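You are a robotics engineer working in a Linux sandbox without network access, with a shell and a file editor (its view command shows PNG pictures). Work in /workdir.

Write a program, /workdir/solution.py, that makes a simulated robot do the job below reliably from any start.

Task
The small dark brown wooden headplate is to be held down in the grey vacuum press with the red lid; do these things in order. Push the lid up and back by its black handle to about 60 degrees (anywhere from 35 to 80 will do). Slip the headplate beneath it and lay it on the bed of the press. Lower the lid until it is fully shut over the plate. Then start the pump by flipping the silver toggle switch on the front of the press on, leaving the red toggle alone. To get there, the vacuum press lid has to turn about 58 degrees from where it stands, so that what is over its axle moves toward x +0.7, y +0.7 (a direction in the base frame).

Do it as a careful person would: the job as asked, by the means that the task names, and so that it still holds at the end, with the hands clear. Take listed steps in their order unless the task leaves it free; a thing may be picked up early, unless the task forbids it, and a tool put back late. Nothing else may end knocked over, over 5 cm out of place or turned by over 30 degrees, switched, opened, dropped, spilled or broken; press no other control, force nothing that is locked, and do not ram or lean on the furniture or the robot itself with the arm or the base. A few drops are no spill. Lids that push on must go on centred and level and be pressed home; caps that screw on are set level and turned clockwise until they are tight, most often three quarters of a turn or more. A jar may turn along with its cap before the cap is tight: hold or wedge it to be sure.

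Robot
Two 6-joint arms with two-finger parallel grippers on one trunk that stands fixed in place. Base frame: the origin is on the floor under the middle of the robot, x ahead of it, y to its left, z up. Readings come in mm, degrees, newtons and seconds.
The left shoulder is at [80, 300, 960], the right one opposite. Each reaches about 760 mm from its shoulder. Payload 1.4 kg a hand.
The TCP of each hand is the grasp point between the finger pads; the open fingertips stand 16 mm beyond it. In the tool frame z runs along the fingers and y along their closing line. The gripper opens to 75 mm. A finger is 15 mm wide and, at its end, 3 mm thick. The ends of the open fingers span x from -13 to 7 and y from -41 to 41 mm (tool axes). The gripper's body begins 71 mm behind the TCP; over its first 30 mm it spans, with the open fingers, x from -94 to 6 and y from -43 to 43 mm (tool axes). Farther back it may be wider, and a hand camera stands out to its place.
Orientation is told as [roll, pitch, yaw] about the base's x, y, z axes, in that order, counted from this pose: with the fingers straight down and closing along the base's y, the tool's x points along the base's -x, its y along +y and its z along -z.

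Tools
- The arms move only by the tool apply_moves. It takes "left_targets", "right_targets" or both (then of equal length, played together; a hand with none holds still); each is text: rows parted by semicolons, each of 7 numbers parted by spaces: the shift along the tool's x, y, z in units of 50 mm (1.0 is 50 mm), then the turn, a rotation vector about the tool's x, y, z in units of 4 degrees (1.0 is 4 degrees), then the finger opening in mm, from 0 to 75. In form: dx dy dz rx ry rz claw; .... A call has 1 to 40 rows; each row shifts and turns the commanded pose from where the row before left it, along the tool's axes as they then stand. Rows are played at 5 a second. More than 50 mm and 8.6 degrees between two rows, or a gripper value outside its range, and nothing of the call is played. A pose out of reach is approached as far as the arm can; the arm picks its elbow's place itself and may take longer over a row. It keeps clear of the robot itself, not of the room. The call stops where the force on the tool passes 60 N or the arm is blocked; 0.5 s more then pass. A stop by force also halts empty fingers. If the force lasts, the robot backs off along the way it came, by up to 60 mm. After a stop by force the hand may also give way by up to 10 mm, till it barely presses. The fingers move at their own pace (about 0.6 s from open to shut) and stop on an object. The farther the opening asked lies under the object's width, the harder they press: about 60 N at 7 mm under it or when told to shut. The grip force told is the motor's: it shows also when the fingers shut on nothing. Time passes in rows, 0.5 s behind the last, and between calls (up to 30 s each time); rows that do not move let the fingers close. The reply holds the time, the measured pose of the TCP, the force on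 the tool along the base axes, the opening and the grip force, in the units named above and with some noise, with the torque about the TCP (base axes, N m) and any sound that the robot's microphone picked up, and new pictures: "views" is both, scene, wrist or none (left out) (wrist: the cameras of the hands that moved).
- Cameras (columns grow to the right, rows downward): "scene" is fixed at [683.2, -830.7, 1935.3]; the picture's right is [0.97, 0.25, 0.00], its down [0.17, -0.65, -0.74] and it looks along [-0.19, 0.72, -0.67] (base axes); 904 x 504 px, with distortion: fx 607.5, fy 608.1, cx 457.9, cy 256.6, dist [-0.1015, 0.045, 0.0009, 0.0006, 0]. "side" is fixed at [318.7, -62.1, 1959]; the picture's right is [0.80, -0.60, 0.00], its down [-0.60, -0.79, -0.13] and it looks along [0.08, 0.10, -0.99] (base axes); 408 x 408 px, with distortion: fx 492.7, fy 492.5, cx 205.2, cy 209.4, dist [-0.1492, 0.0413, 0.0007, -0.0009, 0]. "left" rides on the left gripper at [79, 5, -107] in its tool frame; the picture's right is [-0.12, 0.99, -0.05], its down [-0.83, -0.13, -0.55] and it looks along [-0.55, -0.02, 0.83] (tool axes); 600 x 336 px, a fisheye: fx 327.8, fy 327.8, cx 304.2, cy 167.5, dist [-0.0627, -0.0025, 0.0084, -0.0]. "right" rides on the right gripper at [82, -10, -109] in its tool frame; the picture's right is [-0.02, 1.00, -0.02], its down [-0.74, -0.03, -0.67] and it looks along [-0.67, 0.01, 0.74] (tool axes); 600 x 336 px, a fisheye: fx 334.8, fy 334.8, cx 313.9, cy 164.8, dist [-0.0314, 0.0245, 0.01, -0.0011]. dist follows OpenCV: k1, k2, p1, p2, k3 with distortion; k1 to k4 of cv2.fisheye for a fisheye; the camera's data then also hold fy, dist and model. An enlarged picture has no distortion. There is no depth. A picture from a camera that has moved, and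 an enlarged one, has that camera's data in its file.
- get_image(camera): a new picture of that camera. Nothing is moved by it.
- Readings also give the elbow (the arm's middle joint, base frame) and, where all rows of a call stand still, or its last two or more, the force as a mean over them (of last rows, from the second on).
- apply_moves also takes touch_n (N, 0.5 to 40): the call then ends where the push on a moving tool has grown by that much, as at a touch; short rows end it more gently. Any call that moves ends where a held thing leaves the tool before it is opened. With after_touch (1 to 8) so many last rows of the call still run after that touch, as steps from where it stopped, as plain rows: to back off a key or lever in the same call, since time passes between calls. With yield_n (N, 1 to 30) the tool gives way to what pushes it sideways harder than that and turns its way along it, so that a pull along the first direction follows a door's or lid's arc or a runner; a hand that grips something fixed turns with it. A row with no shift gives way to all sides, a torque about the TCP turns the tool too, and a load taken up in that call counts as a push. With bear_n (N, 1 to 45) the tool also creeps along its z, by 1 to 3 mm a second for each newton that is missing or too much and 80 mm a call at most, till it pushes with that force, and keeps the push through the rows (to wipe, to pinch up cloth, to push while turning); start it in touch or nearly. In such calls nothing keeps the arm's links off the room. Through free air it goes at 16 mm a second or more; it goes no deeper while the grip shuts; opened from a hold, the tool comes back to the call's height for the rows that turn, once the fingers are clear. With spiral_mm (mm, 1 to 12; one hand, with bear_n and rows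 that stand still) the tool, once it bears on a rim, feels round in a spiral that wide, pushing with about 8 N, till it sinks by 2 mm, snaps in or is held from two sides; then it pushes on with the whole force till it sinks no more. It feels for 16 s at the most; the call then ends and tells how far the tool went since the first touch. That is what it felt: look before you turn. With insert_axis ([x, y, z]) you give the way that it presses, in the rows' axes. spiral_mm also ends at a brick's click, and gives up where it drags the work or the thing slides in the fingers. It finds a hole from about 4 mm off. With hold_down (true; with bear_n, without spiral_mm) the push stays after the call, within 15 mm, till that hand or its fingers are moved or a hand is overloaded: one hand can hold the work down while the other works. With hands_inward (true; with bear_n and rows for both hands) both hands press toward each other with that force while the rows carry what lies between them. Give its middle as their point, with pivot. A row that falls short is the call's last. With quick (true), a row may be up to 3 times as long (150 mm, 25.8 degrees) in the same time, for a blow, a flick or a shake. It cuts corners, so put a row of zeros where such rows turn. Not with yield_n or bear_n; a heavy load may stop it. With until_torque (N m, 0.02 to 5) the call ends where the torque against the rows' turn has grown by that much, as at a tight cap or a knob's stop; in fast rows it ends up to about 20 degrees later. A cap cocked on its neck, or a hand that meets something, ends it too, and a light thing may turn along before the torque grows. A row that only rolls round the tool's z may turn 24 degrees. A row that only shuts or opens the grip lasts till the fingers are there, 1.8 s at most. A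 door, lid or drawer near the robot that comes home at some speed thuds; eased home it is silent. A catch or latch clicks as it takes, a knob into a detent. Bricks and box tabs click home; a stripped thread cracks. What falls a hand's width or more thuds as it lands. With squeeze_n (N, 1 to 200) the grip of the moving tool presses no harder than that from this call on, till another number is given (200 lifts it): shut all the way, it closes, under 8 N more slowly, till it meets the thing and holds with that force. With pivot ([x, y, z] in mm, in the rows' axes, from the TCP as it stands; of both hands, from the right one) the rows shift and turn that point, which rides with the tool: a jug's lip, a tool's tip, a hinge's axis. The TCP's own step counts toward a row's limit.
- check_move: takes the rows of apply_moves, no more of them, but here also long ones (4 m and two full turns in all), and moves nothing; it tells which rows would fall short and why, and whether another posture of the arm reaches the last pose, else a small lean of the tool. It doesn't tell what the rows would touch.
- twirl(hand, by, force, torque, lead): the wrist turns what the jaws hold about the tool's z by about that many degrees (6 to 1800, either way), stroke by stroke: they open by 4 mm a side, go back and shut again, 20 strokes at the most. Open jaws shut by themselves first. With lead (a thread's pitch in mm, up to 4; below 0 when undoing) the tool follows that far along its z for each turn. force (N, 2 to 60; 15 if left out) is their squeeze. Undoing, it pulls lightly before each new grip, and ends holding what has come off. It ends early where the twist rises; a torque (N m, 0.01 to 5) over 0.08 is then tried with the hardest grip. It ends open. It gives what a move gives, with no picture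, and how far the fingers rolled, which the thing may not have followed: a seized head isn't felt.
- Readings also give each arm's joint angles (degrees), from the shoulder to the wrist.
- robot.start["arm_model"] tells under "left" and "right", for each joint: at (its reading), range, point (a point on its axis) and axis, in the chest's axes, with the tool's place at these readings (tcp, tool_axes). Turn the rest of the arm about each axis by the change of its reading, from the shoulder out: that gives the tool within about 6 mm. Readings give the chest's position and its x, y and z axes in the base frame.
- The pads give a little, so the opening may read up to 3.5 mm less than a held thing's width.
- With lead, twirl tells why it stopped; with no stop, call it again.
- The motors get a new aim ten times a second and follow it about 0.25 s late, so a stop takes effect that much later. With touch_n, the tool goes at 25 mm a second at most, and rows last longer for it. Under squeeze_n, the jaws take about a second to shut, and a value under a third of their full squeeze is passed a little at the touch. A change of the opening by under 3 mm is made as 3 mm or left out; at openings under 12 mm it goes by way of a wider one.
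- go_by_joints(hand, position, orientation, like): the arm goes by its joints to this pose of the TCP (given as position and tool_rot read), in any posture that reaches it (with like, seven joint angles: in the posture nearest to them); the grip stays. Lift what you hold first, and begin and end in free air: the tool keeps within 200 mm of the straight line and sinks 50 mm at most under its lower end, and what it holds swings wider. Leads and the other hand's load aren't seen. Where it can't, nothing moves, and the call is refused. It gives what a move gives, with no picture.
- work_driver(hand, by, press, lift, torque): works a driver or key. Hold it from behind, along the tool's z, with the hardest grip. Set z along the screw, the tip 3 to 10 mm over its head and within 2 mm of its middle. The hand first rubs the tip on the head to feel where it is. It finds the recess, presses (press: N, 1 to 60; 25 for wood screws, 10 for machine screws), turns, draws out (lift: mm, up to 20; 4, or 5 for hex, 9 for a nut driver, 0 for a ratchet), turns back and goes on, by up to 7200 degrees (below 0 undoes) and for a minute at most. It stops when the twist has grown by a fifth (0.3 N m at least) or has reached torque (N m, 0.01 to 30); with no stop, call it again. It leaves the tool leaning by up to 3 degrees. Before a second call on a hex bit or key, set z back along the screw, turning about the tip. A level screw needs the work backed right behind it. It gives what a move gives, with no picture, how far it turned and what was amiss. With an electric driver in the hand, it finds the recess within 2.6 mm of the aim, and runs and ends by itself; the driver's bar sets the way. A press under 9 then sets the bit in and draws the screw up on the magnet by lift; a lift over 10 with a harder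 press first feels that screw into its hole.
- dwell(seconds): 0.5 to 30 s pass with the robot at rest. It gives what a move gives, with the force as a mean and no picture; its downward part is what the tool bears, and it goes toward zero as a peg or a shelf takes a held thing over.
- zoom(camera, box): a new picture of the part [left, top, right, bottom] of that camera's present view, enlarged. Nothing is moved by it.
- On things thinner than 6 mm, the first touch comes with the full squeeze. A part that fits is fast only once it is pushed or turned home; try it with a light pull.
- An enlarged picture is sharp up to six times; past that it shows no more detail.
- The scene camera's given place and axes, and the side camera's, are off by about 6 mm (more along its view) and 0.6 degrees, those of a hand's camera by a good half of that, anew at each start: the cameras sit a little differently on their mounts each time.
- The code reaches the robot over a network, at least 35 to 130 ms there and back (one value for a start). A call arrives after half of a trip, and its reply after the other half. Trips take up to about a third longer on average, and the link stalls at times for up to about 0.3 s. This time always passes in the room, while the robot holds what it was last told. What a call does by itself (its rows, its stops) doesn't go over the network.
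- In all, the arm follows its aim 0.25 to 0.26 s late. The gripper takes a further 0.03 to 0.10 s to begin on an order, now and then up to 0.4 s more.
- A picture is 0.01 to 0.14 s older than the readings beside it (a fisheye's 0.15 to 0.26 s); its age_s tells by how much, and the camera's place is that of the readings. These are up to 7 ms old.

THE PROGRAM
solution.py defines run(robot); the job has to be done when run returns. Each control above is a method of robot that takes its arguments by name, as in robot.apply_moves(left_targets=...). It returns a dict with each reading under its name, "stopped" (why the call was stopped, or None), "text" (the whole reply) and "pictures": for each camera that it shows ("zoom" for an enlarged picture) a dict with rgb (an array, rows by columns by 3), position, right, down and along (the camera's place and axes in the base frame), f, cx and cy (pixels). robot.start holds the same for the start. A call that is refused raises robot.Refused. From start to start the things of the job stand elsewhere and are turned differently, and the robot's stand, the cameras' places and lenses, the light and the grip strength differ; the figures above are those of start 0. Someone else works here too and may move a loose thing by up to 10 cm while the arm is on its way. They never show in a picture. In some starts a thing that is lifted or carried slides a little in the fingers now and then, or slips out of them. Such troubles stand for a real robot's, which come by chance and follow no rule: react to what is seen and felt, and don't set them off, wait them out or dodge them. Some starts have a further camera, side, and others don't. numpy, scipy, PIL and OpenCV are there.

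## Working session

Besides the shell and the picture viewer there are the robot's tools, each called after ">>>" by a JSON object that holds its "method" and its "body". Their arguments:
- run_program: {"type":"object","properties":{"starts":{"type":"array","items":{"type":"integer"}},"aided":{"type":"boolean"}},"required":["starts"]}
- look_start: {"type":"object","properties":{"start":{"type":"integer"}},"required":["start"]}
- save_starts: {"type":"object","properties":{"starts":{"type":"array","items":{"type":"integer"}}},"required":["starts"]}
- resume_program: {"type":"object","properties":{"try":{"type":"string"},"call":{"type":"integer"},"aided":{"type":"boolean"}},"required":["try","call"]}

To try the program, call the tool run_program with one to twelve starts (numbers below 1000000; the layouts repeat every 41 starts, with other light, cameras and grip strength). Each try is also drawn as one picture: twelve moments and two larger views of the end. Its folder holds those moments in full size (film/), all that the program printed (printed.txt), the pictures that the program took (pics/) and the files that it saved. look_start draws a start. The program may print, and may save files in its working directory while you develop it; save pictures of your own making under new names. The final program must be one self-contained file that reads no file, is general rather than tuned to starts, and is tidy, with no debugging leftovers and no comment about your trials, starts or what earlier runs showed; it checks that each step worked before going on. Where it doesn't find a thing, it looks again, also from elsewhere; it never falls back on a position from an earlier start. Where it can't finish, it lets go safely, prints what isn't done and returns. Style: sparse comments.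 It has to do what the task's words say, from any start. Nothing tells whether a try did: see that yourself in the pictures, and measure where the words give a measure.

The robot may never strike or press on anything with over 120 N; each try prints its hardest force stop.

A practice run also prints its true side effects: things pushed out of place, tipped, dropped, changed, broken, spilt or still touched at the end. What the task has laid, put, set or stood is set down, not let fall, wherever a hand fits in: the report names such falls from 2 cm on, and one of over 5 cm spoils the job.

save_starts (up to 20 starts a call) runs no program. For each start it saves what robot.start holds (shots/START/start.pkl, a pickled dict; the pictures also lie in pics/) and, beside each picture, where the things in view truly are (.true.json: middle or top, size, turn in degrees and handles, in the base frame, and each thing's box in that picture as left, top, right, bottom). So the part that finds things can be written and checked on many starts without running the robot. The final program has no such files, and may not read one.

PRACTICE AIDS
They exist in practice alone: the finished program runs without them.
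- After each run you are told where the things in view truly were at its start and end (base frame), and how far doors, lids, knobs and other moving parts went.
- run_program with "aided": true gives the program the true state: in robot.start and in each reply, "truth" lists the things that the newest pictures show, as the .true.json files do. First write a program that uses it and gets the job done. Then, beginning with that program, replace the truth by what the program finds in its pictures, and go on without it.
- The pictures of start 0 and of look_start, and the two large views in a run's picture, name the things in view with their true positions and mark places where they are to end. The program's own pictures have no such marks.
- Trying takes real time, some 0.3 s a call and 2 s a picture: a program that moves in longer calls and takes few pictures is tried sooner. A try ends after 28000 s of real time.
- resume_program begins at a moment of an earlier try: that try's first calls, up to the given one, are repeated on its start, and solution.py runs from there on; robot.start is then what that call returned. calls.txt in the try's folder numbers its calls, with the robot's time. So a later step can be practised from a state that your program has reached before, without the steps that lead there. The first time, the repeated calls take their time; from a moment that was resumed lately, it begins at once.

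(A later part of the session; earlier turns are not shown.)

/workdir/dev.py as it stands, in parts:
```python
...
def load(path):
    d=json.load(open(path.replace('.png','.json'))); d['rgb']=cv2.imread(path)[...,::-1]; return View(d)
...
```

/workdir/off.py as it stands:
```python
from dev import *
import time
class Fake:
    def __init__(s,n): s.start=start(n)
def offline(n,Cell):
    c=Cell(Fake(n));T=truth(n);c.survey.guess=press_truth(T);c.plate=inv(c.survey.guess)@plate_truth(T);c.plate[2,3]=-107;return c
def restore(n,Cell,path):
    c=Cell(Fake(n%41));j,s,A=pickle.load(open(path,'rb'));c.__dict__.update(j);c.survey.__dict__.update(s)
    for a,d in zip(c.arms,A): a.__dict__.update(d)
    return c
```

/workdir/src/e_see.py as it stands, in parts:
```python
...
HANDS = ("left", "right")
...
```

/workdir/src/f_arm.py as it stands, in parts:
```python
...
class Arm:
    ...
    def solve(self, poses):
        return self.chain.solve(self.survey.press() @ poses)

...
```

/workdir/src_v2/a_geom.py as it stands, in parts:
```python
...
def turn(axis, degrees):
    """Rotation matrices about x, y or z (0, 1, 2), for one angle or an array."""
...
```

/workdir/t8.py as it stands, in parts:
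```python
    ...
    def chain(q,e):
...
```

>>> {"method": "run_program", "body": {"starts": [8,49,45,6,9,10], "aided": true}}

```text
start 8: the program ran to its end; ended at 366 s after 186 calls; force stops 0; side effects: none; picture: runs/019_start8/film.png
truly, at the start (base frame, mm): vacuum press lid middle [808.0, 291.0, 1004.0], turned to -0.0 degrees (shut 0.0, open 95.0); walnut headplate middle [690.0, 562.0, 866.0], turned 115.0 degrees; vacuum press bed top [809.0, 293.0, 973.0], turned -44.0 degrees; vacuum press pump switch middle [613.0, 277.0, 904.0], turned to -0.0 degrees (shut 0.0, open 50.0); vacuum press vent valve middle [670.0, 221.0, 904.0], turned to -0.0 degrees (shut 0.0, open 50.0); vacuum press diaphragm middle [809.0, 293.0, 998.0], slid to -0.0 (shut 0.0, open 20.0)
truly, at the end (base frame, mm): vacuum press lid middle [832.0, 316.0, 1088.0], turned to 42.0 degrees (shut 0.0, open 95.0); walnut headplate middle [660.0, 548.0, 889.0], turned 119.0 degrees; vacuum press bed top [809.0, 293.0, 973.0], turned -44.0 degrees; vacuum press pump switch middle [613.0, 277.0, 904.0], turned to -0.0 degrees (shut 0.0, open 50.0)
truly, parts that move: vacuum press lid turns from 0 (shut) to 95 (open) degrees: -0 at the start, -0 to 42.2 on the way, 42 at the end; vacuum press pump switch turns from 0 (shut) to 50 (open) degrees: -0 at the start, -0 to -0 on the way, -0 at the end; vacuum press vent valve turns from 0 (shut) to 50 (open) degrees: -0 at the start, -0 to -0 on the way, -0 at the end; vacuum press diaphragm slides from 0 (shut) to 20 (open) mm: -0 at the start, -0 to -0 on the way, -0 at the end
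Trying again: the left hand slipped off.
Trying again: the lid has moved.
Trying again: the left hand slipped off.
Not done: the headplate was not found.

start 49: the program ran to its end; ended at 182 s after 84 calls; force stops 0; side effects: none; picture: runs/019_start49/film.png
truly, at the start (base frame, mm): vacuum press lid middle [808.0, 291.0, 1004.0], turned to -0.0 degrees (shut 0.0, open 95.0); walnut headplate middle [690.0, 562.0, 866.0], turned 115.0 degrees; vacuum press bed top [809.0, 293.0, 973.0], turned -44.0 degrees; vacuum press pump switch middle [613.0, 277.0, 904.0], turned to -0.0 degrees (shut 0.0, open 50.0); vacuum press vent valve middle [670.0, 221.0, 904.0], turned to -0.0 degrees (shut 0.0, open 50.0)
truly, at the end (base frame, mm): vacuum press lid middle [808.0, 291.0, 1004.0], turned to -0.0 degrees (shut 0.0, open 95.0); walnut headplate middle [690.0, 562.0, 866.0], turned 115.0 degrees; vacuum press bed top [809.0, 293.0, 973.0], turned -44.0 degrees; vacuum press pump switch middle [613.0, 277.0, 904.0], turned to -0.0 degrees (shut 0.0, open 50.0)
truly, parts that move: vacuum press lid turns from 0 (shut) to 95 (open) degrees: -0 at the start, -0 to 41.3 on the way, -0 at the end; vacuum press pump switch turns from 0 (shut) to 50 (open) degrees: -0 at the start, -0 to -0 on the way, -0 at the end; vacuum press vent valve turns from 0 (shut) to 50 (open) degrees: -0 at the start, -0 to -0 on the way, -0 at the end; vacuum press diaphragm slides from 0 (shut) to 20 (open) mm: -0 at the start, -0 to -0 on the way, -0 at the end
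Trying again: the left hand slipped off.
Not done: the headplate was not found.

start 45: the program ran to its end; ended at 511 s after 278 calls; force stops 0; side effects: none; picture: runs/019_start45/film.png
truly, at the start (base frame, mm): vacuum press lid middle [768.0, 1.0, 1001.0], turned to -0.0 degrees (shut 0.0, open 95.0); walnut headplate middle [668.0, 274.0, 863.0], turned -62.0 degrees; vacuum press bed top [770.0, 2.0, 970.0], turned -51.0 degrees; vacuum press pump switch middle [573.0, 10.0, 901.0], turned to -0.0 degrees (shut 0.0, open 50.0); vacuum press vent valve middle [624.0, -52.0, 901.0], turned to -0.0 degrees (shut 0.0, open 50.0)
truly, at the end (base frame, mm): vacuum press lid middle [768.0, 1.0, 1001.0], turned to 0.0 degrees (shut 0.0, open 95.0); walnut headplate middle [737.0, 20.0, 977.0], turned 29.0 degrees; vacuum press bed top [770.0, 2.0, 970.0], turned -51.0 degrees; vacuum press pump switch middle [573.0, 10.0, 915.0], turned to 50.0 degrees (shut 0.0, open 50.0)
truly, parts that move: vacuum press lid turns from 0 (shut) to 95 (open) degrees: -0 at the start, -0 to 39.8 on the way, 0 at the end; vacuum press pump switch turns from 0 (shut) to 50 (open) degrees: -0 at the start, -0 to 50 on the way, 50 at the end; vacuum press vent valve turns from 0 (shut) to 50 (open) degrees: -0 at the start, -0 to -0 on the way, -0 at the end; vacuum press diaphragm slides from 0 (shut) to 20 (open) mm: -0 at the start, -0 to -0 on the way, -0 at the end
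Done: the headplate is in the shut press and the pump is on.

start 6: the program crashed; ended at 332 s after 189 calls; force stops 0; side effects: none; picture: runs/019_start6/film.png
truly, at the start (base frame, mm): vacuum press lid middle [636.0, 382.0, 1013.0], turned to -0.0 degrees (shut 0.0, open 95.0); walnut headplate middle [370.0, 518.0, 875.0], turned -23.0 degrees; vacuum press bed top [636.0, 384.0, 982.0], turned -2.0 degrees; vacuum press pump switch middle [500.0, 241.0, 912.0], turned to -0.0 degrees (shut 0.0, open 50.0); vacuum press vent valve middle [580.0, 238.0, 912.0], turned to -0.0 degrees (shut 0.0, open 50.0)
truly, at the end (base frame, mm): vacuum press lid middle [636.0, 382.0, 1013.0], turned to -0.0 degrees (shut 0.0, open 95.0); walnut headplate middle [621.0, 383.0, 989.0], turned 57.0 degrees; vacuum press bed top [636.0, 384.0, 982.0], turned -2.0 degrees; vacuum press pump switch middle [500.0, 241.0, 912.0], turned to -0.0 degrees (shut 0.0, open 50.0); vacuum press vent valve middle [580.0, 238.0, 912.0], turned to -0.0 degrees (shut 0.0, open 50.0)
truly, parts that move: vacuum press lid turns from 0 (shut) to 95 (open) degrees: -0 at the start, -0 to 59.2 on the way, -0 at the end; vacuum press pump switch turns from 0 (shut) to 50 (open) degrees: -0 at the start, -0 to -0 on the way, -0 at the end; vacuum press vent valve turns from 0 (shut) to 50 (open) degrees: -0 at the start, -0 to -0 on the way, -0 at the end; vacuum press diaphragm slides from 0 (shut) to 20 (open) mm: -0 at the start, -0 to -0 on the way, -0 at the end
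Trying again: the left hand slipped off.
Trying again: no clear way for the left arm.
Trying again: no clear way for the left arm.
Trying again: no clear way for the left arm.
Trying again: no clear way for the left arm.
Not done: the pump is not on.
Trying again: no clear way for the left arm.
Trying again: no clear way for the left arm.
Trying again: no clear way for the left arm.
Traceback (most recent call last):
  File "solution.py", line 1798, in run
    try: _run(_Robot(robot))
         ~~~~^^^^^^^^^^^^^^^
  File "solution.py", line 1714, in run
    job.attempts(3, job.leave, "")
    ~~~~~~~~~~~~^^^^^^^^^^^^^^^^^^
  File "solution.py", line 1433, in attempts
    raise Unfinished(failure)
<run_path>.Unfinished

start 9: the program ran to its end; ended at 360 s after 202 calls; force stops 0; side effects: none; picture: runs/019_start9/film.png
truly, at the start (base frame, mm): vacuum press lid middle [658.0, -340.0, 1008.0], turned to -0.0 degrees (shut 0.0, open 95.0); walnut headplate middle [567.0, -66.0, 870.0], turned -19.0 degrees; vacuum press bed top [660.0, -340.0, 977.0], turned -87.0 degrees; vacuum press pump switch middle [505.0, -218.0, 907.0], turned to -0.0 degrees (shut 0.0, open 50.0); vacuum press vent valve middle [510.0, -298.0, 907.0], turned to -0.0 degrees (shut 0.0, open 50.0); vacuum press diaphragm middle [660.0, -340.0, 1001.0], slid to -0.0 (shut 0.0, open 20.0)
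truly, at the end (base frame, mm): vacuum press lid middle [658.0, -340.0, 1008.0], turned to 0.0 degrees (shut 0.0, open 95.0); walnut headplate middle [660.0, -343.0, 984.0], turned 3.0 degrees; vacuum press bed top [660.0, -340.0, 977.0], turned -87.0 degrees; vacuum press pump switch middle [505.0, -218.0, 922.0], turned to 50.0 degrees (shut 0.0, open 50.0); vacuum press vent valve middle [510.0, -298.0, 907.0], turned to -0.0 degrees (shut 0.0, open 50.0); vacuum press diaphragm middle [660.0, -340.0, 992.0], slid to 8.8 (shut 0.0, open 20.0)
truly, parts that move: vacuum press lid turns from 0 (shut) to 95 (open) degrees: -0 at the start, -0 to 53.4 on the way, 0 at the end; vacuum press pump switch turns from 0 (shut) to 50 (open) degrees: -0 at the start, -0 to 50 on the way, 50 at the end; vacuum press vent valve turns from 0 (shut) to 50 (open) degrees: -0 at the start, -0 to -0 on the way, -0 at the end; vacuum press diaphragm slides from 0 (shut) to 20 (open) mm: -0 at the start, -0 to 8.8 on the way, 8.8 at the end
Done: the headplate is in the shut press and the pump is on.

start 10: the program ran to its end; ended at 482 s after 272 calls; force stops 0; side effects: none; picture: runs/019_start10/film.png
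truly, at the start (base frame, mm): vacuum press lid middle [595.0, -380.0, 1012.0], turned to -0.0 degrees (shut 0.0, open 95.0); walnut headplate middle [639.0, -130.0, 874.0], turned 179.0 degrees; vacuum press bed top [597.0, -381.0, 981.0], turned -97.0 degrees; vacuum press pump switch middle [465.0, -235.0, 912.0], turned to -0.0 degrees (shut 0.0, open 50.0); vacuum press vent valve middle [456.0, -314.0, 912.0], turned to -0.0 degrees (shut 0.0, open 50.0)
truly, at the end (base frame, mm): vacuum press lid middle [595.0, -380.0, 1012.0], turned to 0.0 degrees (shut 0.0, open 95.0); walnut headplate middle [584.0, -380.0, 988.0], turned 174.0 degrees; vacuum press bed top [597.0, -381.0, 981.0], turned -97.0 degrees; vacuum press pump switch middle [465.0, -235.0, 927.0], turned to 50.0 degrees (shut 0.0, open 50.0); vacuum press vent valve middle [456.0, -314.0, 912.0], turned to -0.0 degrees (shut 0.0, open 50.0)
truly, parts that move: vacuum press lid turns from 0 (shut) to 95 (open) degrees: -0 at the start, -0 to 53 on the way, 0 at the end; vacuum press pump switch turns from 0 (shut) to 50 (open) degrees: -0 at the start, -0 to 50 on the way, 50 at the end; vacuum press vent valve turns from 0 (shut) to 50 (open) degrees: -0 at the start, -0 to -0 on the way, -0 at the end; vacuum press diaphragm slides from 0 (shut) to 20 (open) mm: -0 at the start, -0 to -0 on the way, -0 at the end
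Trying again: the right hand slipped off.
Done: the headplate is in the shut press and the pump is on.
```

```bash
cd /workdir && for s in 8 49 6 10; do echo == $s; ./lg 019 $s 0 1000 | grep -B5 -A3 "BACK_OFF" | head -21 | cut -c1-150; done
```

```text
== 8
 51 89.0 push [4.7 0. -1.5] at [-63.7 30. 189.9] off [-0.7 0.5 2.6] F [-11.8 8.5 -1.1] 5.6 [lid 33.2 sw -0 pl [110.2 272.5 -107.] 69]
 52 92.0 push [4.4 -0. -2.] at [-54.3 29.5 199.9] off [-0.4 -0.7 2.] F [-4.2 -2. 4.3] 5.6 [lid 36.8 sw -0 pl [110.2 272.5 -107.] 69]
 53 95.4 push [4.1 0. -2.3] at [-47.5 28.2 206.8] off [-0.6 -2.4 1.5] F [-1.9 -5.5 6.4] 5.6 [lid 39.7 sw -0 pl [110.2 272.5 -107.] 69]
 54 99.2 push [4. -0. -2.5] at [-47.5 25.9 204.7] off [-3.1 -4.9 -3.7] F [-7.4 2.7 3.2] 5.6 [lid 39.9 sw -0 pl [110.2 272.5 -107.] 69]
 55 103.1 push [4.5 -0. -2.] at [-41.7 21.6 185.9] off [4.9 -9.1 -20.] F [-3.9 -1.9 1.5] 5.6 [lid 40.1 sw -0 pl [110.2 272.5 -107.] 69]
 55 103.1 BACK_OFF cpu 9 [lid 40.1 sw -0 pl [110.2 272.5 -107.] 69]
 56 104.7 push [0. 0. 0.] at [-47. 23.3 206.2] off [-5.3 1.7 20.4] F [-3.4 1.5 3.9] 5.6 [lid 40.7 sw -0 pl [110.2 272.5 -107.] 69]
 57 105.8 out [-59.5 32. 191.3] [lid 34.7 sw -0 pl [110.2 272.5 -107.] 69]
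 57 105.8 OPEN_LID cpu 9 [lid 34.7 sw -0 pl [110.2 272.5 -107.] 69]
--
 59 105.8 stroke left [34.5 16. 12. -40. 90.] [40. 16. 12. -50. 90.] 17.4
 60 110.5 travel left [-70.7 50.4 197.3] [-9. 46. 37. 21. -15. 79.] [lid 20.2 sw -0 pl [110.2 272.5 -107.] 69]
 61 111.7 TEXT ['heard: thud']
 62 112.7 settle [-80.8 47.6 223.9] miss [-0.5 -0.7 -0.1 0. 0.1 -0.2]
 64 113.8 look left lid -0.3/0.4 ('jump', ([5.1, 3.7, -1.4]), ([-0.2, 0.8, 0.3, -5.1, -1.6, -6.6])) [lid -0.0 sw -0 pl [110.2 272.5 -107.] 69]
 64 113.8 BACK_OFF cpu 12 [lid -0.0 sw -0 pl [110.2 272.5 -107.] 69]
 64 113.8 OPEN_LID cpu 12 [lid -0.0 sw -0 pl [110.2 272.5 -107.] 69]
 65 113.8 look side lid -0.5/0.4 [lid -0.0 sw -0 pl [110.2 272.5 -107.] 69]
 66 113.8 look scene lid -0.1/0.4 [lid -0.0 sw -0 pl [110.2 272.5 -107.] 69]
--
147 259.8 push [-5.5 0.1 -6.] at [92.9 272.4 -90.] off [-2.4 -5.2 -0.3] F [7.5 -2.6 7.3] 0.0 [lid 42.0 sw -0 pl [110.2 272.5 -107.] 69]
== 49
 49 87.0 push [4.7 0. -1.5] at [-71.6 27.2 186.9] off [-1.2 -1.2 3.3] F [-10.4 6.2 -0.1] 5.2 [lid 31.7 sw -0 pl [110.2 272.5 -107.] 69]
 50 89.8 push [4.3 0. -2.] at [-63.7 25.5 198.6] off [-1.3 -3.4 4.2] F [-12.9 8.3 -1.] 5.2 [lid 35.4 sw -0 pl [110.2 272.5 -107.] 69]
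 51 93.4 push [3.9 0. -2.5] at [-56. 22.3 208.6] off [-2.5 -7.1 2.9] F [-10.1 3.7 3.] 4.9 [lid 39.2 sw -0 pl [110.2 272.5 -107.] 69]
 52 97.2 push [3.8 0. -2.7] at [-52.1 20.3 205.5] off [-1.9 -9.2 -5.7] F [-6.2 -1.1 2.8] 5.2 [lid 40.1 sw -0 pl [110.2 272.5 -107.] 69]
 53 100.2 push [4.3 0. -2.2] at [-47. 15.9 187.8] off [4.2 -13.5 -20.4] F [-5.2 0.4 1.9] 5.2 [lid 40.1 sw -0 pl [110.2 272.5 -107.] 69]
 53 100.2 BACK_OFF cpu 9 [lid 40.1 sw -0 pl [110.2 272.5 -107.] 69]
 54 102.2 push [0. 0. 0.] at [-51.3 16.6 208.9] off [-4.4 0.7 21.1] F [-7.7 5.3 5.3] 5.6 [lid 41.3 sw -0 pl [110.2 272.5 -107.] 69]
 55 103.3 TEXT ['left hand out of reach, approached as far as the arm can: row 2 (row 2: joint 3 at its end (1 is at the shoulder); short by 5.0 mm an
 55 103.3 out [-53.7 18.3 206.9] [lid 40.4 sw -0 pl [110.2 272.5 -107.] 69]
--
 80 167.6 plate False None [lid -0.0 sw -0 pl [110.2 272.5 -107.] 69]
 81 172.8 travel left [-257.4 234.3 0.2] [-10. 20. 83. 64. -29. -69.] [lid -0.0 sw -0 pl [110.2 272.5 -107.] 69]
 83 173.8 look left lid 0.1/0.4 ('jump', ([1.6, 0.4, 0.3]), ([-1.4, 0.3, 0.6, -5. , -1.1, -7.5])) [lid -0.0 sw -0 pl [110.2 272.5 -107.] 69]
 83 173.8 plate False None [lid -0.0 sw -0 pl [110.2 272.5 -107.] 69]
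 83 173.8 LEAVE cpu 20 [lid -0.0 sw -0 pl [110.2 272.5 -107.] 69]
 83 173.8 BACK_OFF cpu 20 [lid -0.0 sw -0 pl [110.2 272.5 -107.] 69]
 84 181.6 travel left [-387.4 404. 111.] [-2. -30. 104. 75. -2. -2.] [lid -0.0 sw -0 pl [110.2 272.5 -107.] 69]
 84 181.6 END cpu 20
== 6
181 322.2 push [2.4 -0. -2.] at [-104.7 20.8 123.4] off [-0.1 0.9 0.7] F [-0.2 9.7 -0.9] 6.5 [lid 12.1 sw -0 pl [-0.7 15. 7.] -31]
182 323.6 push [2.6 0. -1.7] at [-108.8 20.2 113.4] off [0.7 1. 2.9] F [0. 10.7 -0.7] 6.5 [lid 9.7 sw -0 pl [-0.7 15. 7.] -31]
183 325.0 push [2.6 0. -1.9] at [-112.5 19.5 101.8] off [-0. 0.7 -0.] F [-1.2 9.7 0.2] 6.5 [lid 6.8 sw -0 pl [-0.7 15. 7.] -31]
184 326.6 TEXT ['heard: thud']
184 326.6 push [2.7 0. -1.8] at [-105.1 14.9 92.9] off [10. -3.5 -0.2] F [0.3 2.6 1.4] 6.2 [lid -0.0 sw -0 pl [-0.7 15. 7.] -31]
184 326.6 BACK_OFF cpu 41 [lid -0.0 sw -0 pl [-0.7 15. 7.] -31]
185 327.6 push [0. 0. 0.] at [-106.1 8.9 97.4] off [-1. -6. 4.5] F [4.4 10.1 -3.7] 6.2 [lid -0.0 sw -0 pl [-0.7 15. 7.] -31]
186 329.3 out [-137.2 21.2 110.3] [lid -0.0 sw -0 pl [-0.7 15. 7.] -31]
186 329.3 SHUT_LID cpu 41 [lid -0.0 sw -0 pl [-0.7 15. 7.] -31]
187 329.3 look side lid -0.6/0.7 [lid -0.0 sw -0 pl [-0.7 15. 7.] -31]
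188 329.3 look scene lid -0.1/0.4 [lid -0.0 sw -0 pl [-0.7 15. 7.] -31]
188 329.3 START_PUMP cpu 42 [lid -0.0 sw -0 pl [-0.7 15. 7.] -31]
189 331.9 grip (0,) 0.0
189 331.9 BACK_OFF cpu 49 [lid -0.0 sw -0 pl [-0.7 15. 7.] -31]
189 331.9 START_PUMP cpu 49 [lid -0.0 sw -0 pl [-0.7 15. 7.] -31]
189 331.9 BACK_OFF cpu 57 [lid -0.0 sw -0 pl [-0.7 15. 7.] -31]
189 331.9 START_PUMP cpu 57 [lid -0.0 sw -0 pl [-0.7 15. 7.] -31]
189 331.9 BACK_OFF cpu 64 [lid -0.0 sw -0 pl [-0.7 15. 7.] -31]
189 331.9 START_PUMP cpu 64 [lid -0.0 sw -0 pl [-0.7 15. 7.] -31]
189 331.9 BACK_OFF cpu 71 [lid -0.0 sw -0 pl [-0.7 15. 7.] -31]
189 331.9 LEAVE cpu 71 [lid -0.0 sw -0 pl [-0.7 15. 7.] -31]
== 10
 93 183.7 push [-0.8 0.3 -6.] at [-18.1 271. -87.8] off [1.7 3.6 -0.3] F [4.2 2.1 7.4] 0.0 [lid 53.0 sw -0 pl [14.2 254.4 -107.] -175]
 94 185.6 push [-0.9 0.3 -6.] at [-37. 279.2 -87.2] off [1.7 4.9 0.4] F [4.9 3.3 6.7] 0.0 [lid 53.0 sw -0 pl [14.2 254.4 -107.] -175]
 95 187.2 push [-0.8 0.3 -6.] at [-49.6 282.4 -87.1] off [1.8 3.3 0.3] F [6.6 4.8 7.1] 0.0 [lid 53.0 sw -0 pl [14.2 254.4 -107.] -175]
 96 188.5 push [-0.8 0.3 -6.] at [-53. 284.4 -87.2] off [1.6 4.2 0.] F [5. 3.2 7.2] 0.0 [lid 53.0 sw -0 pl [14.2 254.4 -107.] -175]
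 97 190.0 push [-0.9 0.3 -6.] at [-64.6 284.3 -99.6] off [-8. 3.3 -12.4] F [7.3 4.7 4.6] 0.0 [lid 53.0 sw -0 pl [14.2 254.4 -107.] -175]
 97 190.0 BACK_OFF cpu 24 [lid 53.0 sw -0 pl [14.2 254.4 -107.] -175]
 98 191.0 push [0. 0. 0.] at [-64. 284.5 -99.4] off [0.6 0.2 0.3] F [-1.6 -1.9 0.1] 0.0 [lid 53.0 sw -0 pl [14.2 254.4 -107.] -175]
 99 192.5 out [-65.9 283.8 -69.9] [lid 53.0 sw -0 pl [14.2 254.4 -107.] -175]
 99 192.5 LOAD_PLATE cpu 24 [lid 53.0 sw -0 pl [14.2 254.4 -107.] -175]
--
267 471.7 travel right [-286.8 -4.8 -33.9] [25. -18. 154. 4. 66. -9.] [lid 0.0 sw 50 pl [-12.8 -0.1 7.] -180]
268 473.2 grip (75.0,) 74.6
270 474.3 look right lid 0.0/0.4 ('jump', ([0.9, -0.1, -0.8]), ([0.5, 0.2, -0.2, -4.3, 0.8, -0.6])) [lid 0.0 sw 50 pl [-12.8 -0.1 7.] -180]
271 474.3 gauge 77.0 [lid 0.0 sw 50 pl [-12.8 -0.1 7.] -180]
271 474.3 LEAVE cpu 63 [lid 0.0 sw 50 pl [-12.8 -0.1 7.] -180]
271 474.3 BACK_OFF cpu 63 [lid 0.0 sw 50 pl [-12.8 -0.1 7.] -180]
272 481.9 travel right [-354.3 40.1 95.2] [0. -30. 106. 75. 1. 0.] [lid 0.0 sw 50 pl [-12.8 -0.1 7.] -180]
272 481.9 END cpu 63
```

View /workdir/runs/019_start8/film.png

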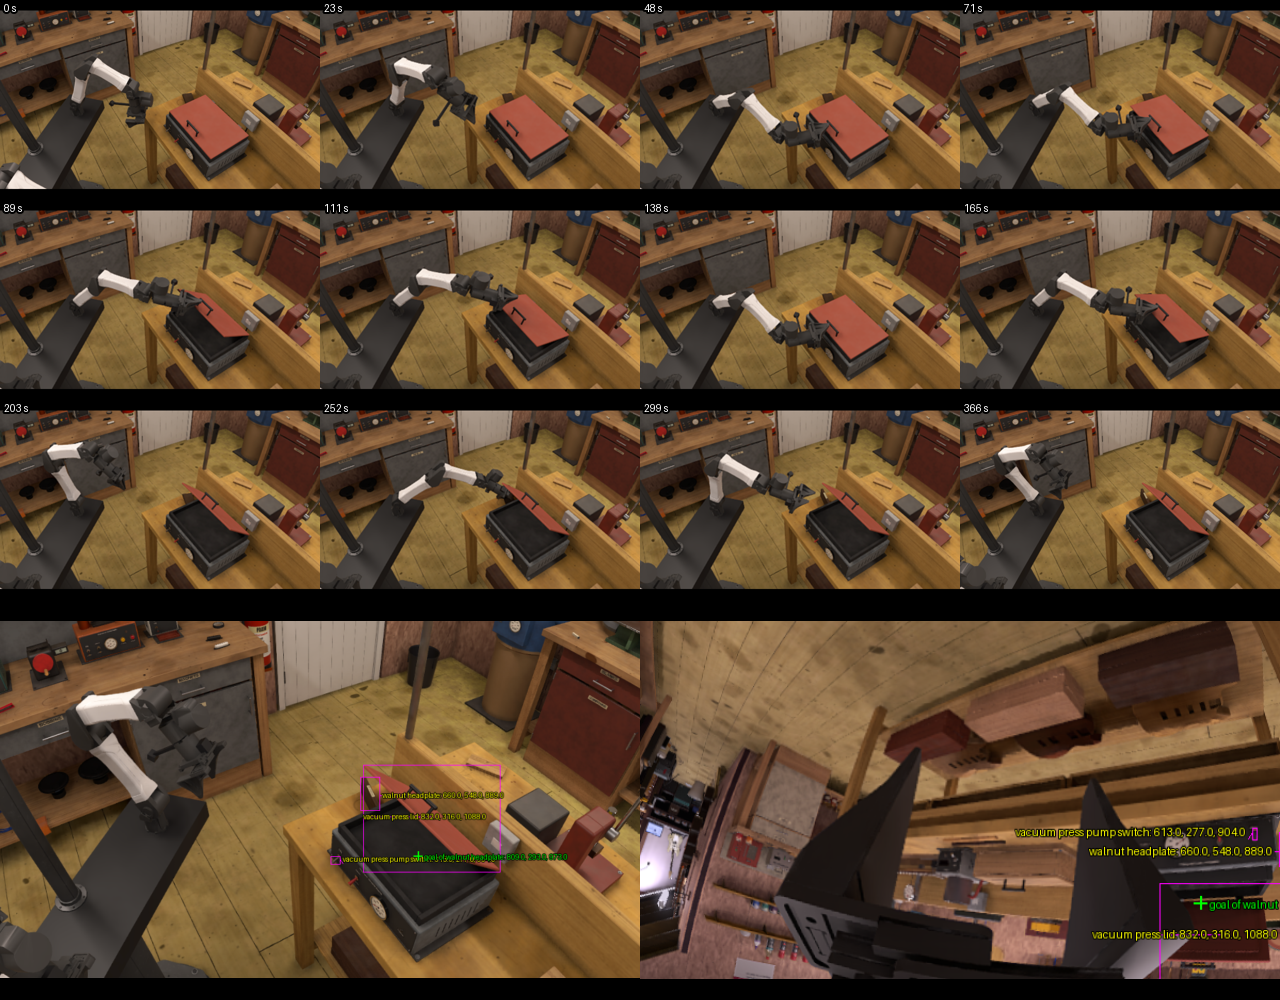

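```bash
cd /workdir && ls runs/019_start8 | head -50 | tr '\n' ' '; sed -n 52,57p runs/019_start8/calls.txt | cut -c1-200; ls *.py | tr '\n' ' '; ls runs | tr '\n' ' '; ls -t t*.py | head -3
```

```text
calls.txt dbg.txt f001.jpg f002.jpg f003.jpg f004.jpg f005.jpg f006.jpg f007.jpg f008.jpg f009.jpg f010.jpg f011.jpg f012.jpg f013.jpg f014.jpg f015.jpg f016.jpg f017.jpg f018.jpg f019.jpg f020.jpg f021.jpg f022.jpg f023.jpg f024.jpg f025.jpg f026.jpg f027.jpg f028.jpg f029.jpg f030.jpg f031.jpg f032.jpg f033.jpg f034.jpg film film.png pics printed.txt s055.pkl s064.pkl s110.pkl s151.pkl s153.pkl s185.pkl solution.py 52 92.0 s apply_moves
53 95.4 s apply_moves
54 99.2 s apply_moves
55 103.1 s apply_moves
56 104.7 s apply_moves
57 105.8 s apply_moves
build.py dev.py e1.py ed.py mont.py off.py solution.py t1.py t10.py t11.py t12.py t13.py t14.py t15.py t16.py t17.py t18.py t19.py t2.py t20.py t21.py t22.py t23.py t24.py t25.py t26.py t27.py t28.py t29.py t3.py t30.py t31.py t32.py t33.py t34.py t35.py t36.py t37.py t38.py t39.py t4.py t40.py t41.py t5.py t6.py t7.py t8.py t9.py tab.py 003_start6 003_start7 004_start7 005_start25 006_start1 006_start10 006_start25 006_start27 006_start3 006_start5 007_start10 007_start25 007_start5 008_start25 008_start5 009_start12 010_start10 010_start107 010_start2 010_start25 010_start27 010_start5 010_start53 010_start66 011_start0 011_start12 012_start1 012_start12 012_start2 012_start3 012_start5 012_start7 013_start17 013_start18 013_start22 013_start24 013_start28 013_start3 013_start4 013_start8 014_start8 015_start25 015_start3 016_start8 017_start25 017_start8 018_start17 018_start20 018_start23 018_start28 018_start4 018_start8 019_start10 019_start45 019_start49 019_start6 019_start8 019_start9 t20.py
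t41.py
t37.py
```

```bash
cd /workdir && cat t41.py | head -60; cat t37.py | head -70; cat src/y3.py; ls runs/017_start8 runs/016_start8 runs/015_start25 | head -40
```

```text
from off import *
from i_job import *
c=offline(8,Job);a=c.arms[0];rng=np.random.default_rng(0)
for k in range(5):
    c.survey.state=rng.normal(size=54)*np.sqrt(np.diag(c.survey.cov))
    q=rng.uniform([-40,0,24,-80,-60,-100],[40,80,60,80,60,100],(2000,6));r=a.to_reading(q);e=np.linalg.norm((a.chain.tool(r+a.offsets(r))-a.chain.tool(q))[:,:3,3],axis=1)[a.spare(q)>1]
    print(np.percentile(e,[50,99,100]).round(2).tolist())
from off import *
from i_job import *
import e_see,re
from multiprocessing import Pool
def pic(f):
    d=json.load(open(f.replace('.png','.json')));d['rgb']=cv2.imread(f)[...,::-1];return d
def work(run):
    s=int(run.split('start')[1]);F=Fake(s);c=Job(F);c.find_press();Z=iter(sorted(glob.glob(run+'/pics/*zoom.png')))
    F.zoom=lambda **k:{'pictures':{'zoom':pic(next(Z))}}
    c.survey_lid();log=[l for l in open(run+'/dbg.txt') if re.search(r'  look (left|right)|  load ',l)]
    fs=[f for f in sorted(glob.glob(run+'/pics/*_left.png')+glob.glob(run+'/pics/*_right.png')) if '/000_' not in f];o=[]
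    for f,l in zip(fs,log):
        if '  load ' in l:
            if len(fs)!=len(log): break
            continue
        a=c.arms['right' in f];p=pic(f);raw=View(p).pose@inv(a.mount);a.as_read=lambda raw=raw:raw;a.pause=lambda:0
        F.get_image=lambda camera:{'pictures':{camera:p}}
        a.gap=75 if a.sightings<2 else 10;a.reading=dict(a.reading);a.reading[a.hand+'_finger_gap']=a.gap
        c.lid=float(re.search(r'\[lid (-?[\d.]+)',l).group(1));c.lid_doubt=.5
        was=a.here();n=a.sightings;c.look(a)
        old=np.linalg.norm(np.array(re.search(r"array\(\[(.*?)\]",l).group(1).split(','),float))
        d=turn(2,-a.joints()[0])@c.survey.press()[:3,:3]@(a.here()-was)[:3,3]
        if n>1 and np.linalg.norm(d)>3.8 and len(sys.argv)==1: print(s,n,a.hand[0],a.chain.solve(raw).round(),d,'old %.0f'%old,a.offsets(a.chain.solve(raw))[:3],c.survey.error((a.hand,'joints'))[:4],flush=True)
        if n>1: o.append((old,np.linalg.norm((a.here()-was)[:3,3])))
    o=np.array(o);return run[5:]+' '+' '.join('%.0f/%.0f'%tuple(x) for x in o),o
if len(sys.argv)>1: e_see.ARM_DRIFTS.update(eval(sys.argv[1]))
with Pool(2) as p: R=p.map(work,sorted(glob.glob('runs/01[23]_*')),1)
if len(sys.argv)==1:
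  pass
print(np.sqrt((np.vstack([r[1] for r in R])**2).mean(0)).round(2).tolist())
def _run(robot):
    job=Job(robot);job.find_press();job.survey_lid();job.raise_hands()
    arm=min(job.arms,key=lambda a:np.linalg.norm(a.site()[:3,3]-a.chain.base));job.calibrate(arm)
    rng=np.random.default_rng(0);sp=job.space(arm);ch=arm.chain;out=[]
    bends=np.array([70,50,40,33,27,21,15,9.5])
    for lo,hi in ((75,110),(110,140),(140,200)):
        N=40000
        sw=rng.uniform(-70,70,N);el=rng.uniform(10,110,N);pit=rng.uniform(lo,hi,N);le=rng.uniform(-65,65,N);ro=rng.uniform(-110,110,N)
        ok=np.arange(N);Q=[];sc=np.zeros(N)
        for b in bends:
            q2=el-b/2;q3=b-ch.crook+0*el;Q.append(np.c_[sw,q2,q3,pit-q2-q3,le,ro])
        for q in Q[::-1]:
            C=inv(arm.site())@ch.tool(q[ok])@arm.lens();p=carry(inv(C),(-60,0,20));d=np.linalg.norm(p,axis=1)
            g=(p[:,2]/d>.75)&(np.abs(p[:,1])/d<.42)&(d<520);sc[ok]+=d/300+3*(1-p[:,2]/d);ok=ok[g]
        for q in Q:
            if len(ok): ok=ok[sp.usable(q[ok])&(np.minimum(q[ok]-ch.low,ch.high-q[ok]).min(1)>6)]
            if len(ok): ok=ok[sp.clearance(q[ok])>45]
        print(lo,hi,len(ok))
        if not len(ok): continue
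        k=ok[sc[ok].argmin()]
        try:
            for q in Q:
                job.travel(arm,q[k]);arm.pause()
                pic=robot.get_image(camera=arm.hand)['pictures'][arm.hand]
                out.append((pic,{a:b for a,b in arm.reading.items() if a not in('pictures','truth')}))
            job.travel(arm,Q[0][k])
        except Setback as e: print(e)
    pickle.dump((arm.hand,out),open('sweep.pkl','wb'));_S['calls']=999;_dump(job)
runs/015_start25:
calls.txt
dbg.txt
f001.jpg
f002.jpg
f003.jpg
f004.jpg
f005.jpg
f006.jpg
f007.jpg
f008.jpg
f009.jpg
f010.jpg
f011.jpg
f012.jpg
f013.jpg
f014.jpg
film
film.png
pics
printed.txt
solution.py

runs/016_start8:
calls.txt
film
film.png
pics
printed.txt
solution.py

runs/017_start8:
calls.txt
dbg.txt
f001.jpg
f002.jpg
f003.jpg
f004.jpg
film
film.png
```

```bash
cd /workdir && grep -l sweep.pkl t*.py; ls runs/017_*/*.pkl *.pkl *.npy 2>/dev/null; for f in $(grep -l sweep.pkl t*.py | head -1); do cat $f; done; cat t35.py | head -50
```

```text
t32.py
t33.py
t34.py
runs/017_start25/s999.pkl
runs/017_start25/sweep.pkl
runs/017_start8/s999.pkl
runs/017_start8/sweep.pkl
from off import *
from i_job import *
import os
np.set_printoptions(precision=1,suppress=True,linewidth=200)
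R=[]
for run in sys.argv[1:]:
    s=int(run.split('start')[1])
    c=restore(s,Job,f'runs/{run}/s999.pkl');hand,out=pickle.load(open(f'runs/{run}/sweep.pkl','rb'));a=c.arms[HANDS.index(hand)];P=press_truth(truth(s))
    print(s,hand,a.offsets())
    for pic,rd in out:
        a.reading=rd;v=View(pic);H=a.here();a.sightings=9;c.mask_hand(a,v);best=None
        d0=(inv(P)@a.as_read()-H)[:3,3]
        for k in (0,.5,1):
            def G(p): return frame(at=k*d0)@H@from_step(p*[5,5,5,.7,.7,.7])
            def place(p):
                press=inv(G(p)@a.lens());return {'press':press,'lid':press}
            fit=Fit(v,PRESS_SOLIDS+LID_SOLIDS,BACKDROP,place,6)
            if best is None or fit.score>best[0]: best=fit.score,fit.share,G(fit.p)
        g=P@best[2];q=a.chain.from_reading(a.read('joint angles'));S=turn(2,-q[0])
        qt=a.chain.solve(g)[0];qr=a.chain.solve(a.as_read())[0]
        print(q.round(),'%.2f %3.0f'%best[1::-1],'seen-raw',S@(g-a.as_read())[:3,3],'model-raw',S@(P@H-a.as_read())[:3,3],'rot',S@P[:3,:3]@H[:3,:3]@to_step(inv(H)@best[2])[3:],'dq',qt-qr)
        R.append((s,hand,q,a.as_read(),g,best[0]))
pickle.dump(R,open('v/sweep.pkl','wb'))
from off import *
from i_job import *
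import re,os
from multiprocessing import Pool
def work(run):
    s=int(run.split('start')[1]);st=sorted(glob.glob(run+'/s*[0-9].pkl'))
    if not st or s>29: return []
    c=restore(s,Job,st[-1]);P=press_truth(truth(s));out=[]
    lids=sorted({round(float(x)/3)*3 for x in re.findall(r'look (?:left|right).*\[lid (-?[\d.]+)',open(run+'/dbg.txt').read())})
    for f in sorted(glob.glob(run+'/pics/*_left.png')+glob.glob(run+'/pics/*_right.png')):
        if '/000_' in f: continue
        a=c.arms['right' in f];v=load(f);raw=v.pose@inv(a.mount);a.as_read=lambda:raw
        a.sightings=9
        for g in (75,60,30,5):
            a.reading=dict(a.reading);a.reading[a.hand+'_finger_gap']=g;c.mask_hand(a,v)
        H=a.here()@a.lens();best=None;W=np.array([5,5,5,.8,.8,.8])
        for lid in lids:
            def place(p):
                press=inv(H@from_step(p[:6]*W));return {'press':press,'lid':press@lid_frame(lid+(1.2 if lid else .01)*p[6])}
            fit=Fit(v,PRESS_SOLIDS+LID_SOLIDS,BACKDROP,place,7)
            if best is None or fit.score>best.score: best=fit
            if fit.share>.85: break
        if best.share>.7 and best.score>10:
            I=np.linalg.inv(best.spread[:6,:6]);J=I-.98*np.eye(6);p=np.linalg.solve(J,I@best.p[:6])
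            out.append(dict(s=s,hand=a.hand,raw=raw,ref=P@H,p=p*W,root=np.linalg.cholesky(J).T/W,f=f,share=best.share))
    return out
with Pool(2) as p: R=sum(p.map(work,sorted(glob.glob('runs/01[1-3]_*')+glob.glob('runs/017_*')+glob.glob('runs/009_*')),1),[])
pickle.dump(R,open('v/cal.pkl','wb'));print(collections.Counter((r['s'],r['hand']) for r in R))
```

```bash
cd /workdir && cat > t42.py <<'EOF'
from off import *
from i_job import *
np.set_printoptions(precision=1,suppress=True,linewidth=200)
R=pickle.load(open('v/sweep.pkl','rb'))
C={}
for s,hand,q,raw,g,sc in R:
    if s not in C: C[s]=offline(s,Job);a=C[s].arms[HANDS.index(hand)];print(s,hand,a.chain.crook,a.chain.low,a.chain.high,a.chain.upper,a.chain.fore,a.chain.neck,a.chain.hand)
    ch=C[s].arms[HANDS.index(hand)].chain;S=turn(2,-q[0]);qr=ch.solve(raw)
    print(q.round(),'bend %.1f'%(qr[2]+ch.crook),(qr-q)[:4],'%3.0f'%sc,S@(g-raw)[:3,3],'dq',ch.solve(g)-qr)
EOF
python t42.py
```

```text
8 left -13.760143095098215 [-173.  -88.    2.  -88.  -88. -118.] [148. 118. 175.  88.  88. 118.] 264.00736732144424 252.2485282414944 74.05907596850976 [ 43.9   0.  166.3]
[-27.  56.  82. -59. -59. -91.] bend 68.1 [-0.  -0.   0.1 -0. ] 216 [-29.4  -2.6  21.9] dq [ -0.7  -3.6   7.6 -10.1  -2.   -5.1]
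[-28.  66.  64. -51. -60. -91.] bend 50.7 [-0.  -0.1  0.2  0. ] 198 [-28.5  -2.1  20. ] dq [ -0.5  -4.3   9.4 -10.9  -1.8  -5.4]
[-28.  70.  54. -44. -60. -92.] bend 40.2 [-0. -0. -0.  0.] 188 [-24.6  -1.6  16. ] dq [ -0.4  -4.3   9.8 -10.7  -1.5  -5.8]
[-28.  74.  46. -40. -60. -92.] bend 32.4 [-0.  0.  0.  0.] 179 [-21.1  -1.5  12.7] dq [ -0.4  -3.9   9.5 -10.2  -1.6  -6. ]
[-28.  77.  41. -38. -59. -92.] bend 27.8 [-0.  -0.   0.1 -0.2] 163 [-19.5  -1.1  10.8] dq [ -0.4  -3.9   9.9 -10.2  -1.4  -6.4]
[-28.  80.  35. -36. -59. -92.] bend 21.2 [-0.1 -0.1  0.2 -0.1] 146 [-18.1   0.5   8.3] dq [ -0.2  -4.2  10.9 -10.6  -1.1  -6.6]
[-28.  83.  29. -32. -59. -92.] bend 14.9 [-0.   0.  -0.1  0.1] 141 [-14.1   0.9   6. ] dq [-0.2 -3.2  9.  -9.6 -1.6 -6.4]
[-28.  86.  22. -28. -59. -92.] bend 8.9 [ 0.  -0.3  0.6 -0.4] 138 [-11.5   1.6   3.8] dq [-0.2 -2.7  8.2 -8.9 -1.7 -6.7]
[-19.  28.  85.  20. -31. -84.] bend 70.8 [-0.  -0.1  0.   0.1] 182 [-5.4 -3.5 21.4] dq [-0.9 -4.8  6.5 -6.3 -2.  -7. ]
[-18.  38.  64.  31. -31. -84.] bend 50.0 [-0.  -0.1  0.1 -0.2] 184 [-6.6 -4.3 21.5] dq [-0.9 -5.8  8.9 -7.6 -2.  -7. ]
[-18.  43.  54.  35. -30. -83.] bend 41.0 [ 0.  -0.2  0.3 -0.2] 195 [-2.9 -3.  17.9] dq [-0.7 -5.5  9.3 -8.2 -1.7 -6.9]
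[-18.  47.  46.  39. -30. -83.] bend 32.5 [-0.   0.1 -0.1  0.2] 202 [ 0.2 -2.  14.7] dq [-0.5 -5.3 10.  -8.9 -1.5 -6.9]
[-18.  50.  41.  42. -30. -83.] bend 27.3 [-0.  -0.   0.1 -0.1] 205 [ 2.7 -1.3 12.6] dq [-0.4 -4.9  9.8 -8.9 -1.3 -6.8]
[-18.  54.  34.  45. -31. -83.] bend 20.6 [-0.  -0.2  0.2 -0.1] 202 [ 5.6 -0.4  9.9] dq [-0.3 -4.6  9.9 -9.1 -1.2 -6.8]
[-18.  57.  28.  49. -30. -83.] bend 13.6 [ 0.   0.  -0.2  0.1] 213 [8.5 0.5 7.1] dq [-0.2 -4.7 10.9 -9.9 -1.1 -6.7]
[-18.  59.  22.  52. -30. -83.] bend 8.6 [-0.1  0.  -0.   0.1] 215 [10.6  1.2  5.8] dq [ -0.1  -4.6  11.2 -10.1  -1.   -6.7]
[-18.  26.  84.  37. -25. -24.] bend 70.4 [-0.  -0.1  0.2 -0. ] 159 [-0.7 -6.1 11.3] dq [-0.9 -4.9  6.6 -6.7 -1.9 -6.9]
[-17.  34.  65.  47. -24. -23.] bend 51.3 [ 0.  -0.1  0.2 -0.1] 180 [-1.3 -6.3 11.8] dq [-0.7 -5.7  8.3 -7.4 -1.6 -7. ]
[-17.  42.  52.  54. -24. -23.] bend 38.5 [-0.1 -0.1  0.1 -0. ] 192 [ 2.5 -5.6  8.5] dq [-0.5 -5.4  9.1 -8.2 -1.4 -6.9]
[-17.  44.  47.  56. -24. -23.] bend 33.4 [ 0.  -0.1  0.1 -0. ] 191 [ 4.6 -5.2  6.6] dq [-0.5 -5.1  9.1 -8.4 -1.5 -7. ]
[-17.  48.  39.  60. -24. -23.] bend 25.1 [-0. -0.  0. -0.] 202 [ 7.9 -4.4  3.7] dq [-0.4 -4.7  9.3 -8.7 -1.3 -6.9]
[-17.  50.  36.  61. -24. -23.] bend 22.7 [ 0.  -0.1  0.2 -0.1] 207 [ 9.2 -4.1  2.8] dq [-0.4 -4.4  9.1 -8.6 -1.3 -6.9]
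[-17.  53.  30.  64. -24. -23.] bend 16.1 [-0.  -0.2  0.4 -0.1] 209 [12.1 -3.6  0.3] dq [-0.3 -4.   9.1 -8.8 -1.3 -7. ]
[-17.  55.  26.  66. -24. -23.] bend 13.2 [ 0.  -0.4  0.8 -0.4] 210 [13.7 -2.9 -0.8] dq [-0.2 -3.6  8.7 -8.7 -1.2 -6.9]
25 right -13.760439534538733 [-148.  -88.    2.  -88.  -88. -118.] [173. 118. 175.  88.  88. 118.] 264.0099051172134 252.22888415088389 73.99888962576092 [ 44.    0.  166.3]
[   4.  -11.   84.   33.   -2. -108.] bend 70.8 [ 0.  -0.   0.   0.1] 125 [  7.1  -5.3 -19.4] dq [-0.8  2.  -0.7  2.7 -0.4  0.1]
[   5.   -0.   63.   42.   -1. -108.] bend 48.7 [-0.   0.1 -0.1  0.1]  72 [  7.6  -4.9 -18.5] dq [-0.7  2.2 -1.6  3.4 -0.1  0.1]
[   5.    3.   55.   46.   -1. -109.] bend 41.2 [-0.   0.  -0.   0.1]  66 [  7.2  -3.  -18.3] dq [-0.3  2.2 -1.7  3.5  0.1  0.2]
[   5.    8.   47.   51.   -1. -109.] bend 32.7 [-0.   0.1 -0.2  0.1]  60 [  6.7  -3.8 -19. ] dq [-0.4  1.9 -1.3  3.2  0.1  0.2]
[   5.   10.   41.   54.   -1. -108.] bend 27.5 [-0.   0.1 -0.1 -0. ]  60 [  6.5  -4.3 -18.6] dq [-0.5  2.1 -1.8  3.5  0.2  0.2]
[   5.   13.   36.   56.   -1. -108.] bend 22.4 [-0.1  0.1 -0.2  0.1]  58 [  6.4  -3.9 -18.7] dq [-0.4  2.3 -2.1  3.7  0.3  0.2]
[   5.   17.   28.   60.   -1. -108.] bend 14.7 [ 0.  -0.1  0.1 -0.1]  58 [  6.5  -3.8 -18.8] dq [-0.4  3.  -3.7  4.5  0.2  0.2]
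[   5.   20.   23.   62.   -1. -108.] bend 9.0 [-0.   0.  -0.1  0. ]  57 [  4.3  -2.4 -20.3] dq [-0.2  1.3 -0.5  3.2  0.2  0.3]
[  6.   1.  84.  45.   4. -98.] bend 69.8 [-0.   0.   0.1 -0.1]  83 [  1.   -4.2 -14.2] dq [-0.6  2.3 -1.9  3.3 -0.2 -0.2]
[  6.  10.  65.  55.   4. -98.] bend 51.4 [-0.  -0.1  0.1 -0.1]  86 [  1.5  -2.8 -14. ] dq [-0.4  2.7 -2.9  4.  -0.1 -0.1]
[  6.  16.  54.  61.   4. -98.] bend 39.8 [-0. -0.  0.  0.]  81 [  1.5  -3.8 -13.3] dq [-0.4  3.4 -4.5  4.9  0.  -0.1]
[  6.  19.  48.  64.   4. -98.] bend 33.7 [ 0.   0.1 -0.2  0.1]  84 [  1.4  -4.4 -13.2] dq [-0.5  3.8 -5.4  5.4 -0.1 -0.1]
[  6.  23.  39.  68.   4. -98.] bend 25.3 [-0.   0.1 -0.2  0.1]  76 [  1.5  -3.5 -13.9] dq [-0.4  4.8 -7.2  6.3 -0.  -0. ]
[  6.  25.  35.  70.   4. -98.] bend 21.5 [-0.  -0.   0.1 -0. ]  64 [ -0.1  -2.6 -14.4] dq [-0.3  5.1 -8.1  7.1  0.1 -0.1]
[  6.  29.  28.  74.   4. -98.] bend 13.4 [ 0.   0.3 -0.6  0.3]  51 [ -3.6   1.1 -16.9] dq [ 0.2  3.3 -4.7  5.7  0.2  0.2]
[  6.  32.  22.  77.   4. -98.] bend 8.9 [ 0.  -0.1  0.1 -0.1]  40 [ -6.3   2.9 -18.1] dq [0.5 0.7 0.2 3.5 0.4 0.5]
[ 26.   6.  84.  45.  58. -95.] bend 70.5 [ 0.   0.1 -0.   0.1]  87 [ 3.9 -6.7 -5.3] dq [-1.   1.7 -1.3  1.6 -0.2 -2.1]
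[ 26.  18.  66.  53.  58. -96.] bend 51.7 [-0.  -0.  -0.1 -0. ]  56 [ 3.4 -6.2 -5.5] dq [-0.9  1.7 -1.5  1.9 -0.2 -2. ]
[ 26.  22.  54.  61.  58. -95.] bend 40.3 [-0.  -0.1  0.3 -0.3]  55 [ 3.3 -6.5 -5.3] dq [-0.9  1.8 -2.   2.1 -0.2 -2. ]
[ 26.  27.  46.  64.  58. -95.] bend 32.1 [-0. -0.  0.  0.]  58 [ 3.9 -6.8 -5.6] dq [-0.9  2.4 -3.   2.7 -0.1 -1.9]
[ 26.  30.  40.  68.  58. -95.] bend 26.1 [-0.  -0.1  0.2 -0.2]  56 [ 4.  -5.6 -5.5] dq [-0.7  2.7 -3.6  3.1  0.1 -1.9]
[ 26.  33.  34.  71.  58. -95.] bend 19.9 [ 0.   0.1 -0.2  0.1]  56 [ 3.  -4.8 -6.3] dq [-0.6  2.9 -4.1  3.7  0.1 -1.6]
[ 26.  34.  31.  72.  58. -95.] bend 16.5 [-0.   0.3 -0.6  0.4]  51 [ 1.9 -4.2 -7.6] dq [-0.6  2.7 -3.9  4.  -0.3 -1.3]
[ 26.  37.  25.  74.  58. -95.] bend 11.7 [-0.  -0.1  0.2 -0.1]  50 [ 0.2 -1.8 -8.3] dq [-0.3  2.8 -4.4  5.  -0.4 -0.8]
```

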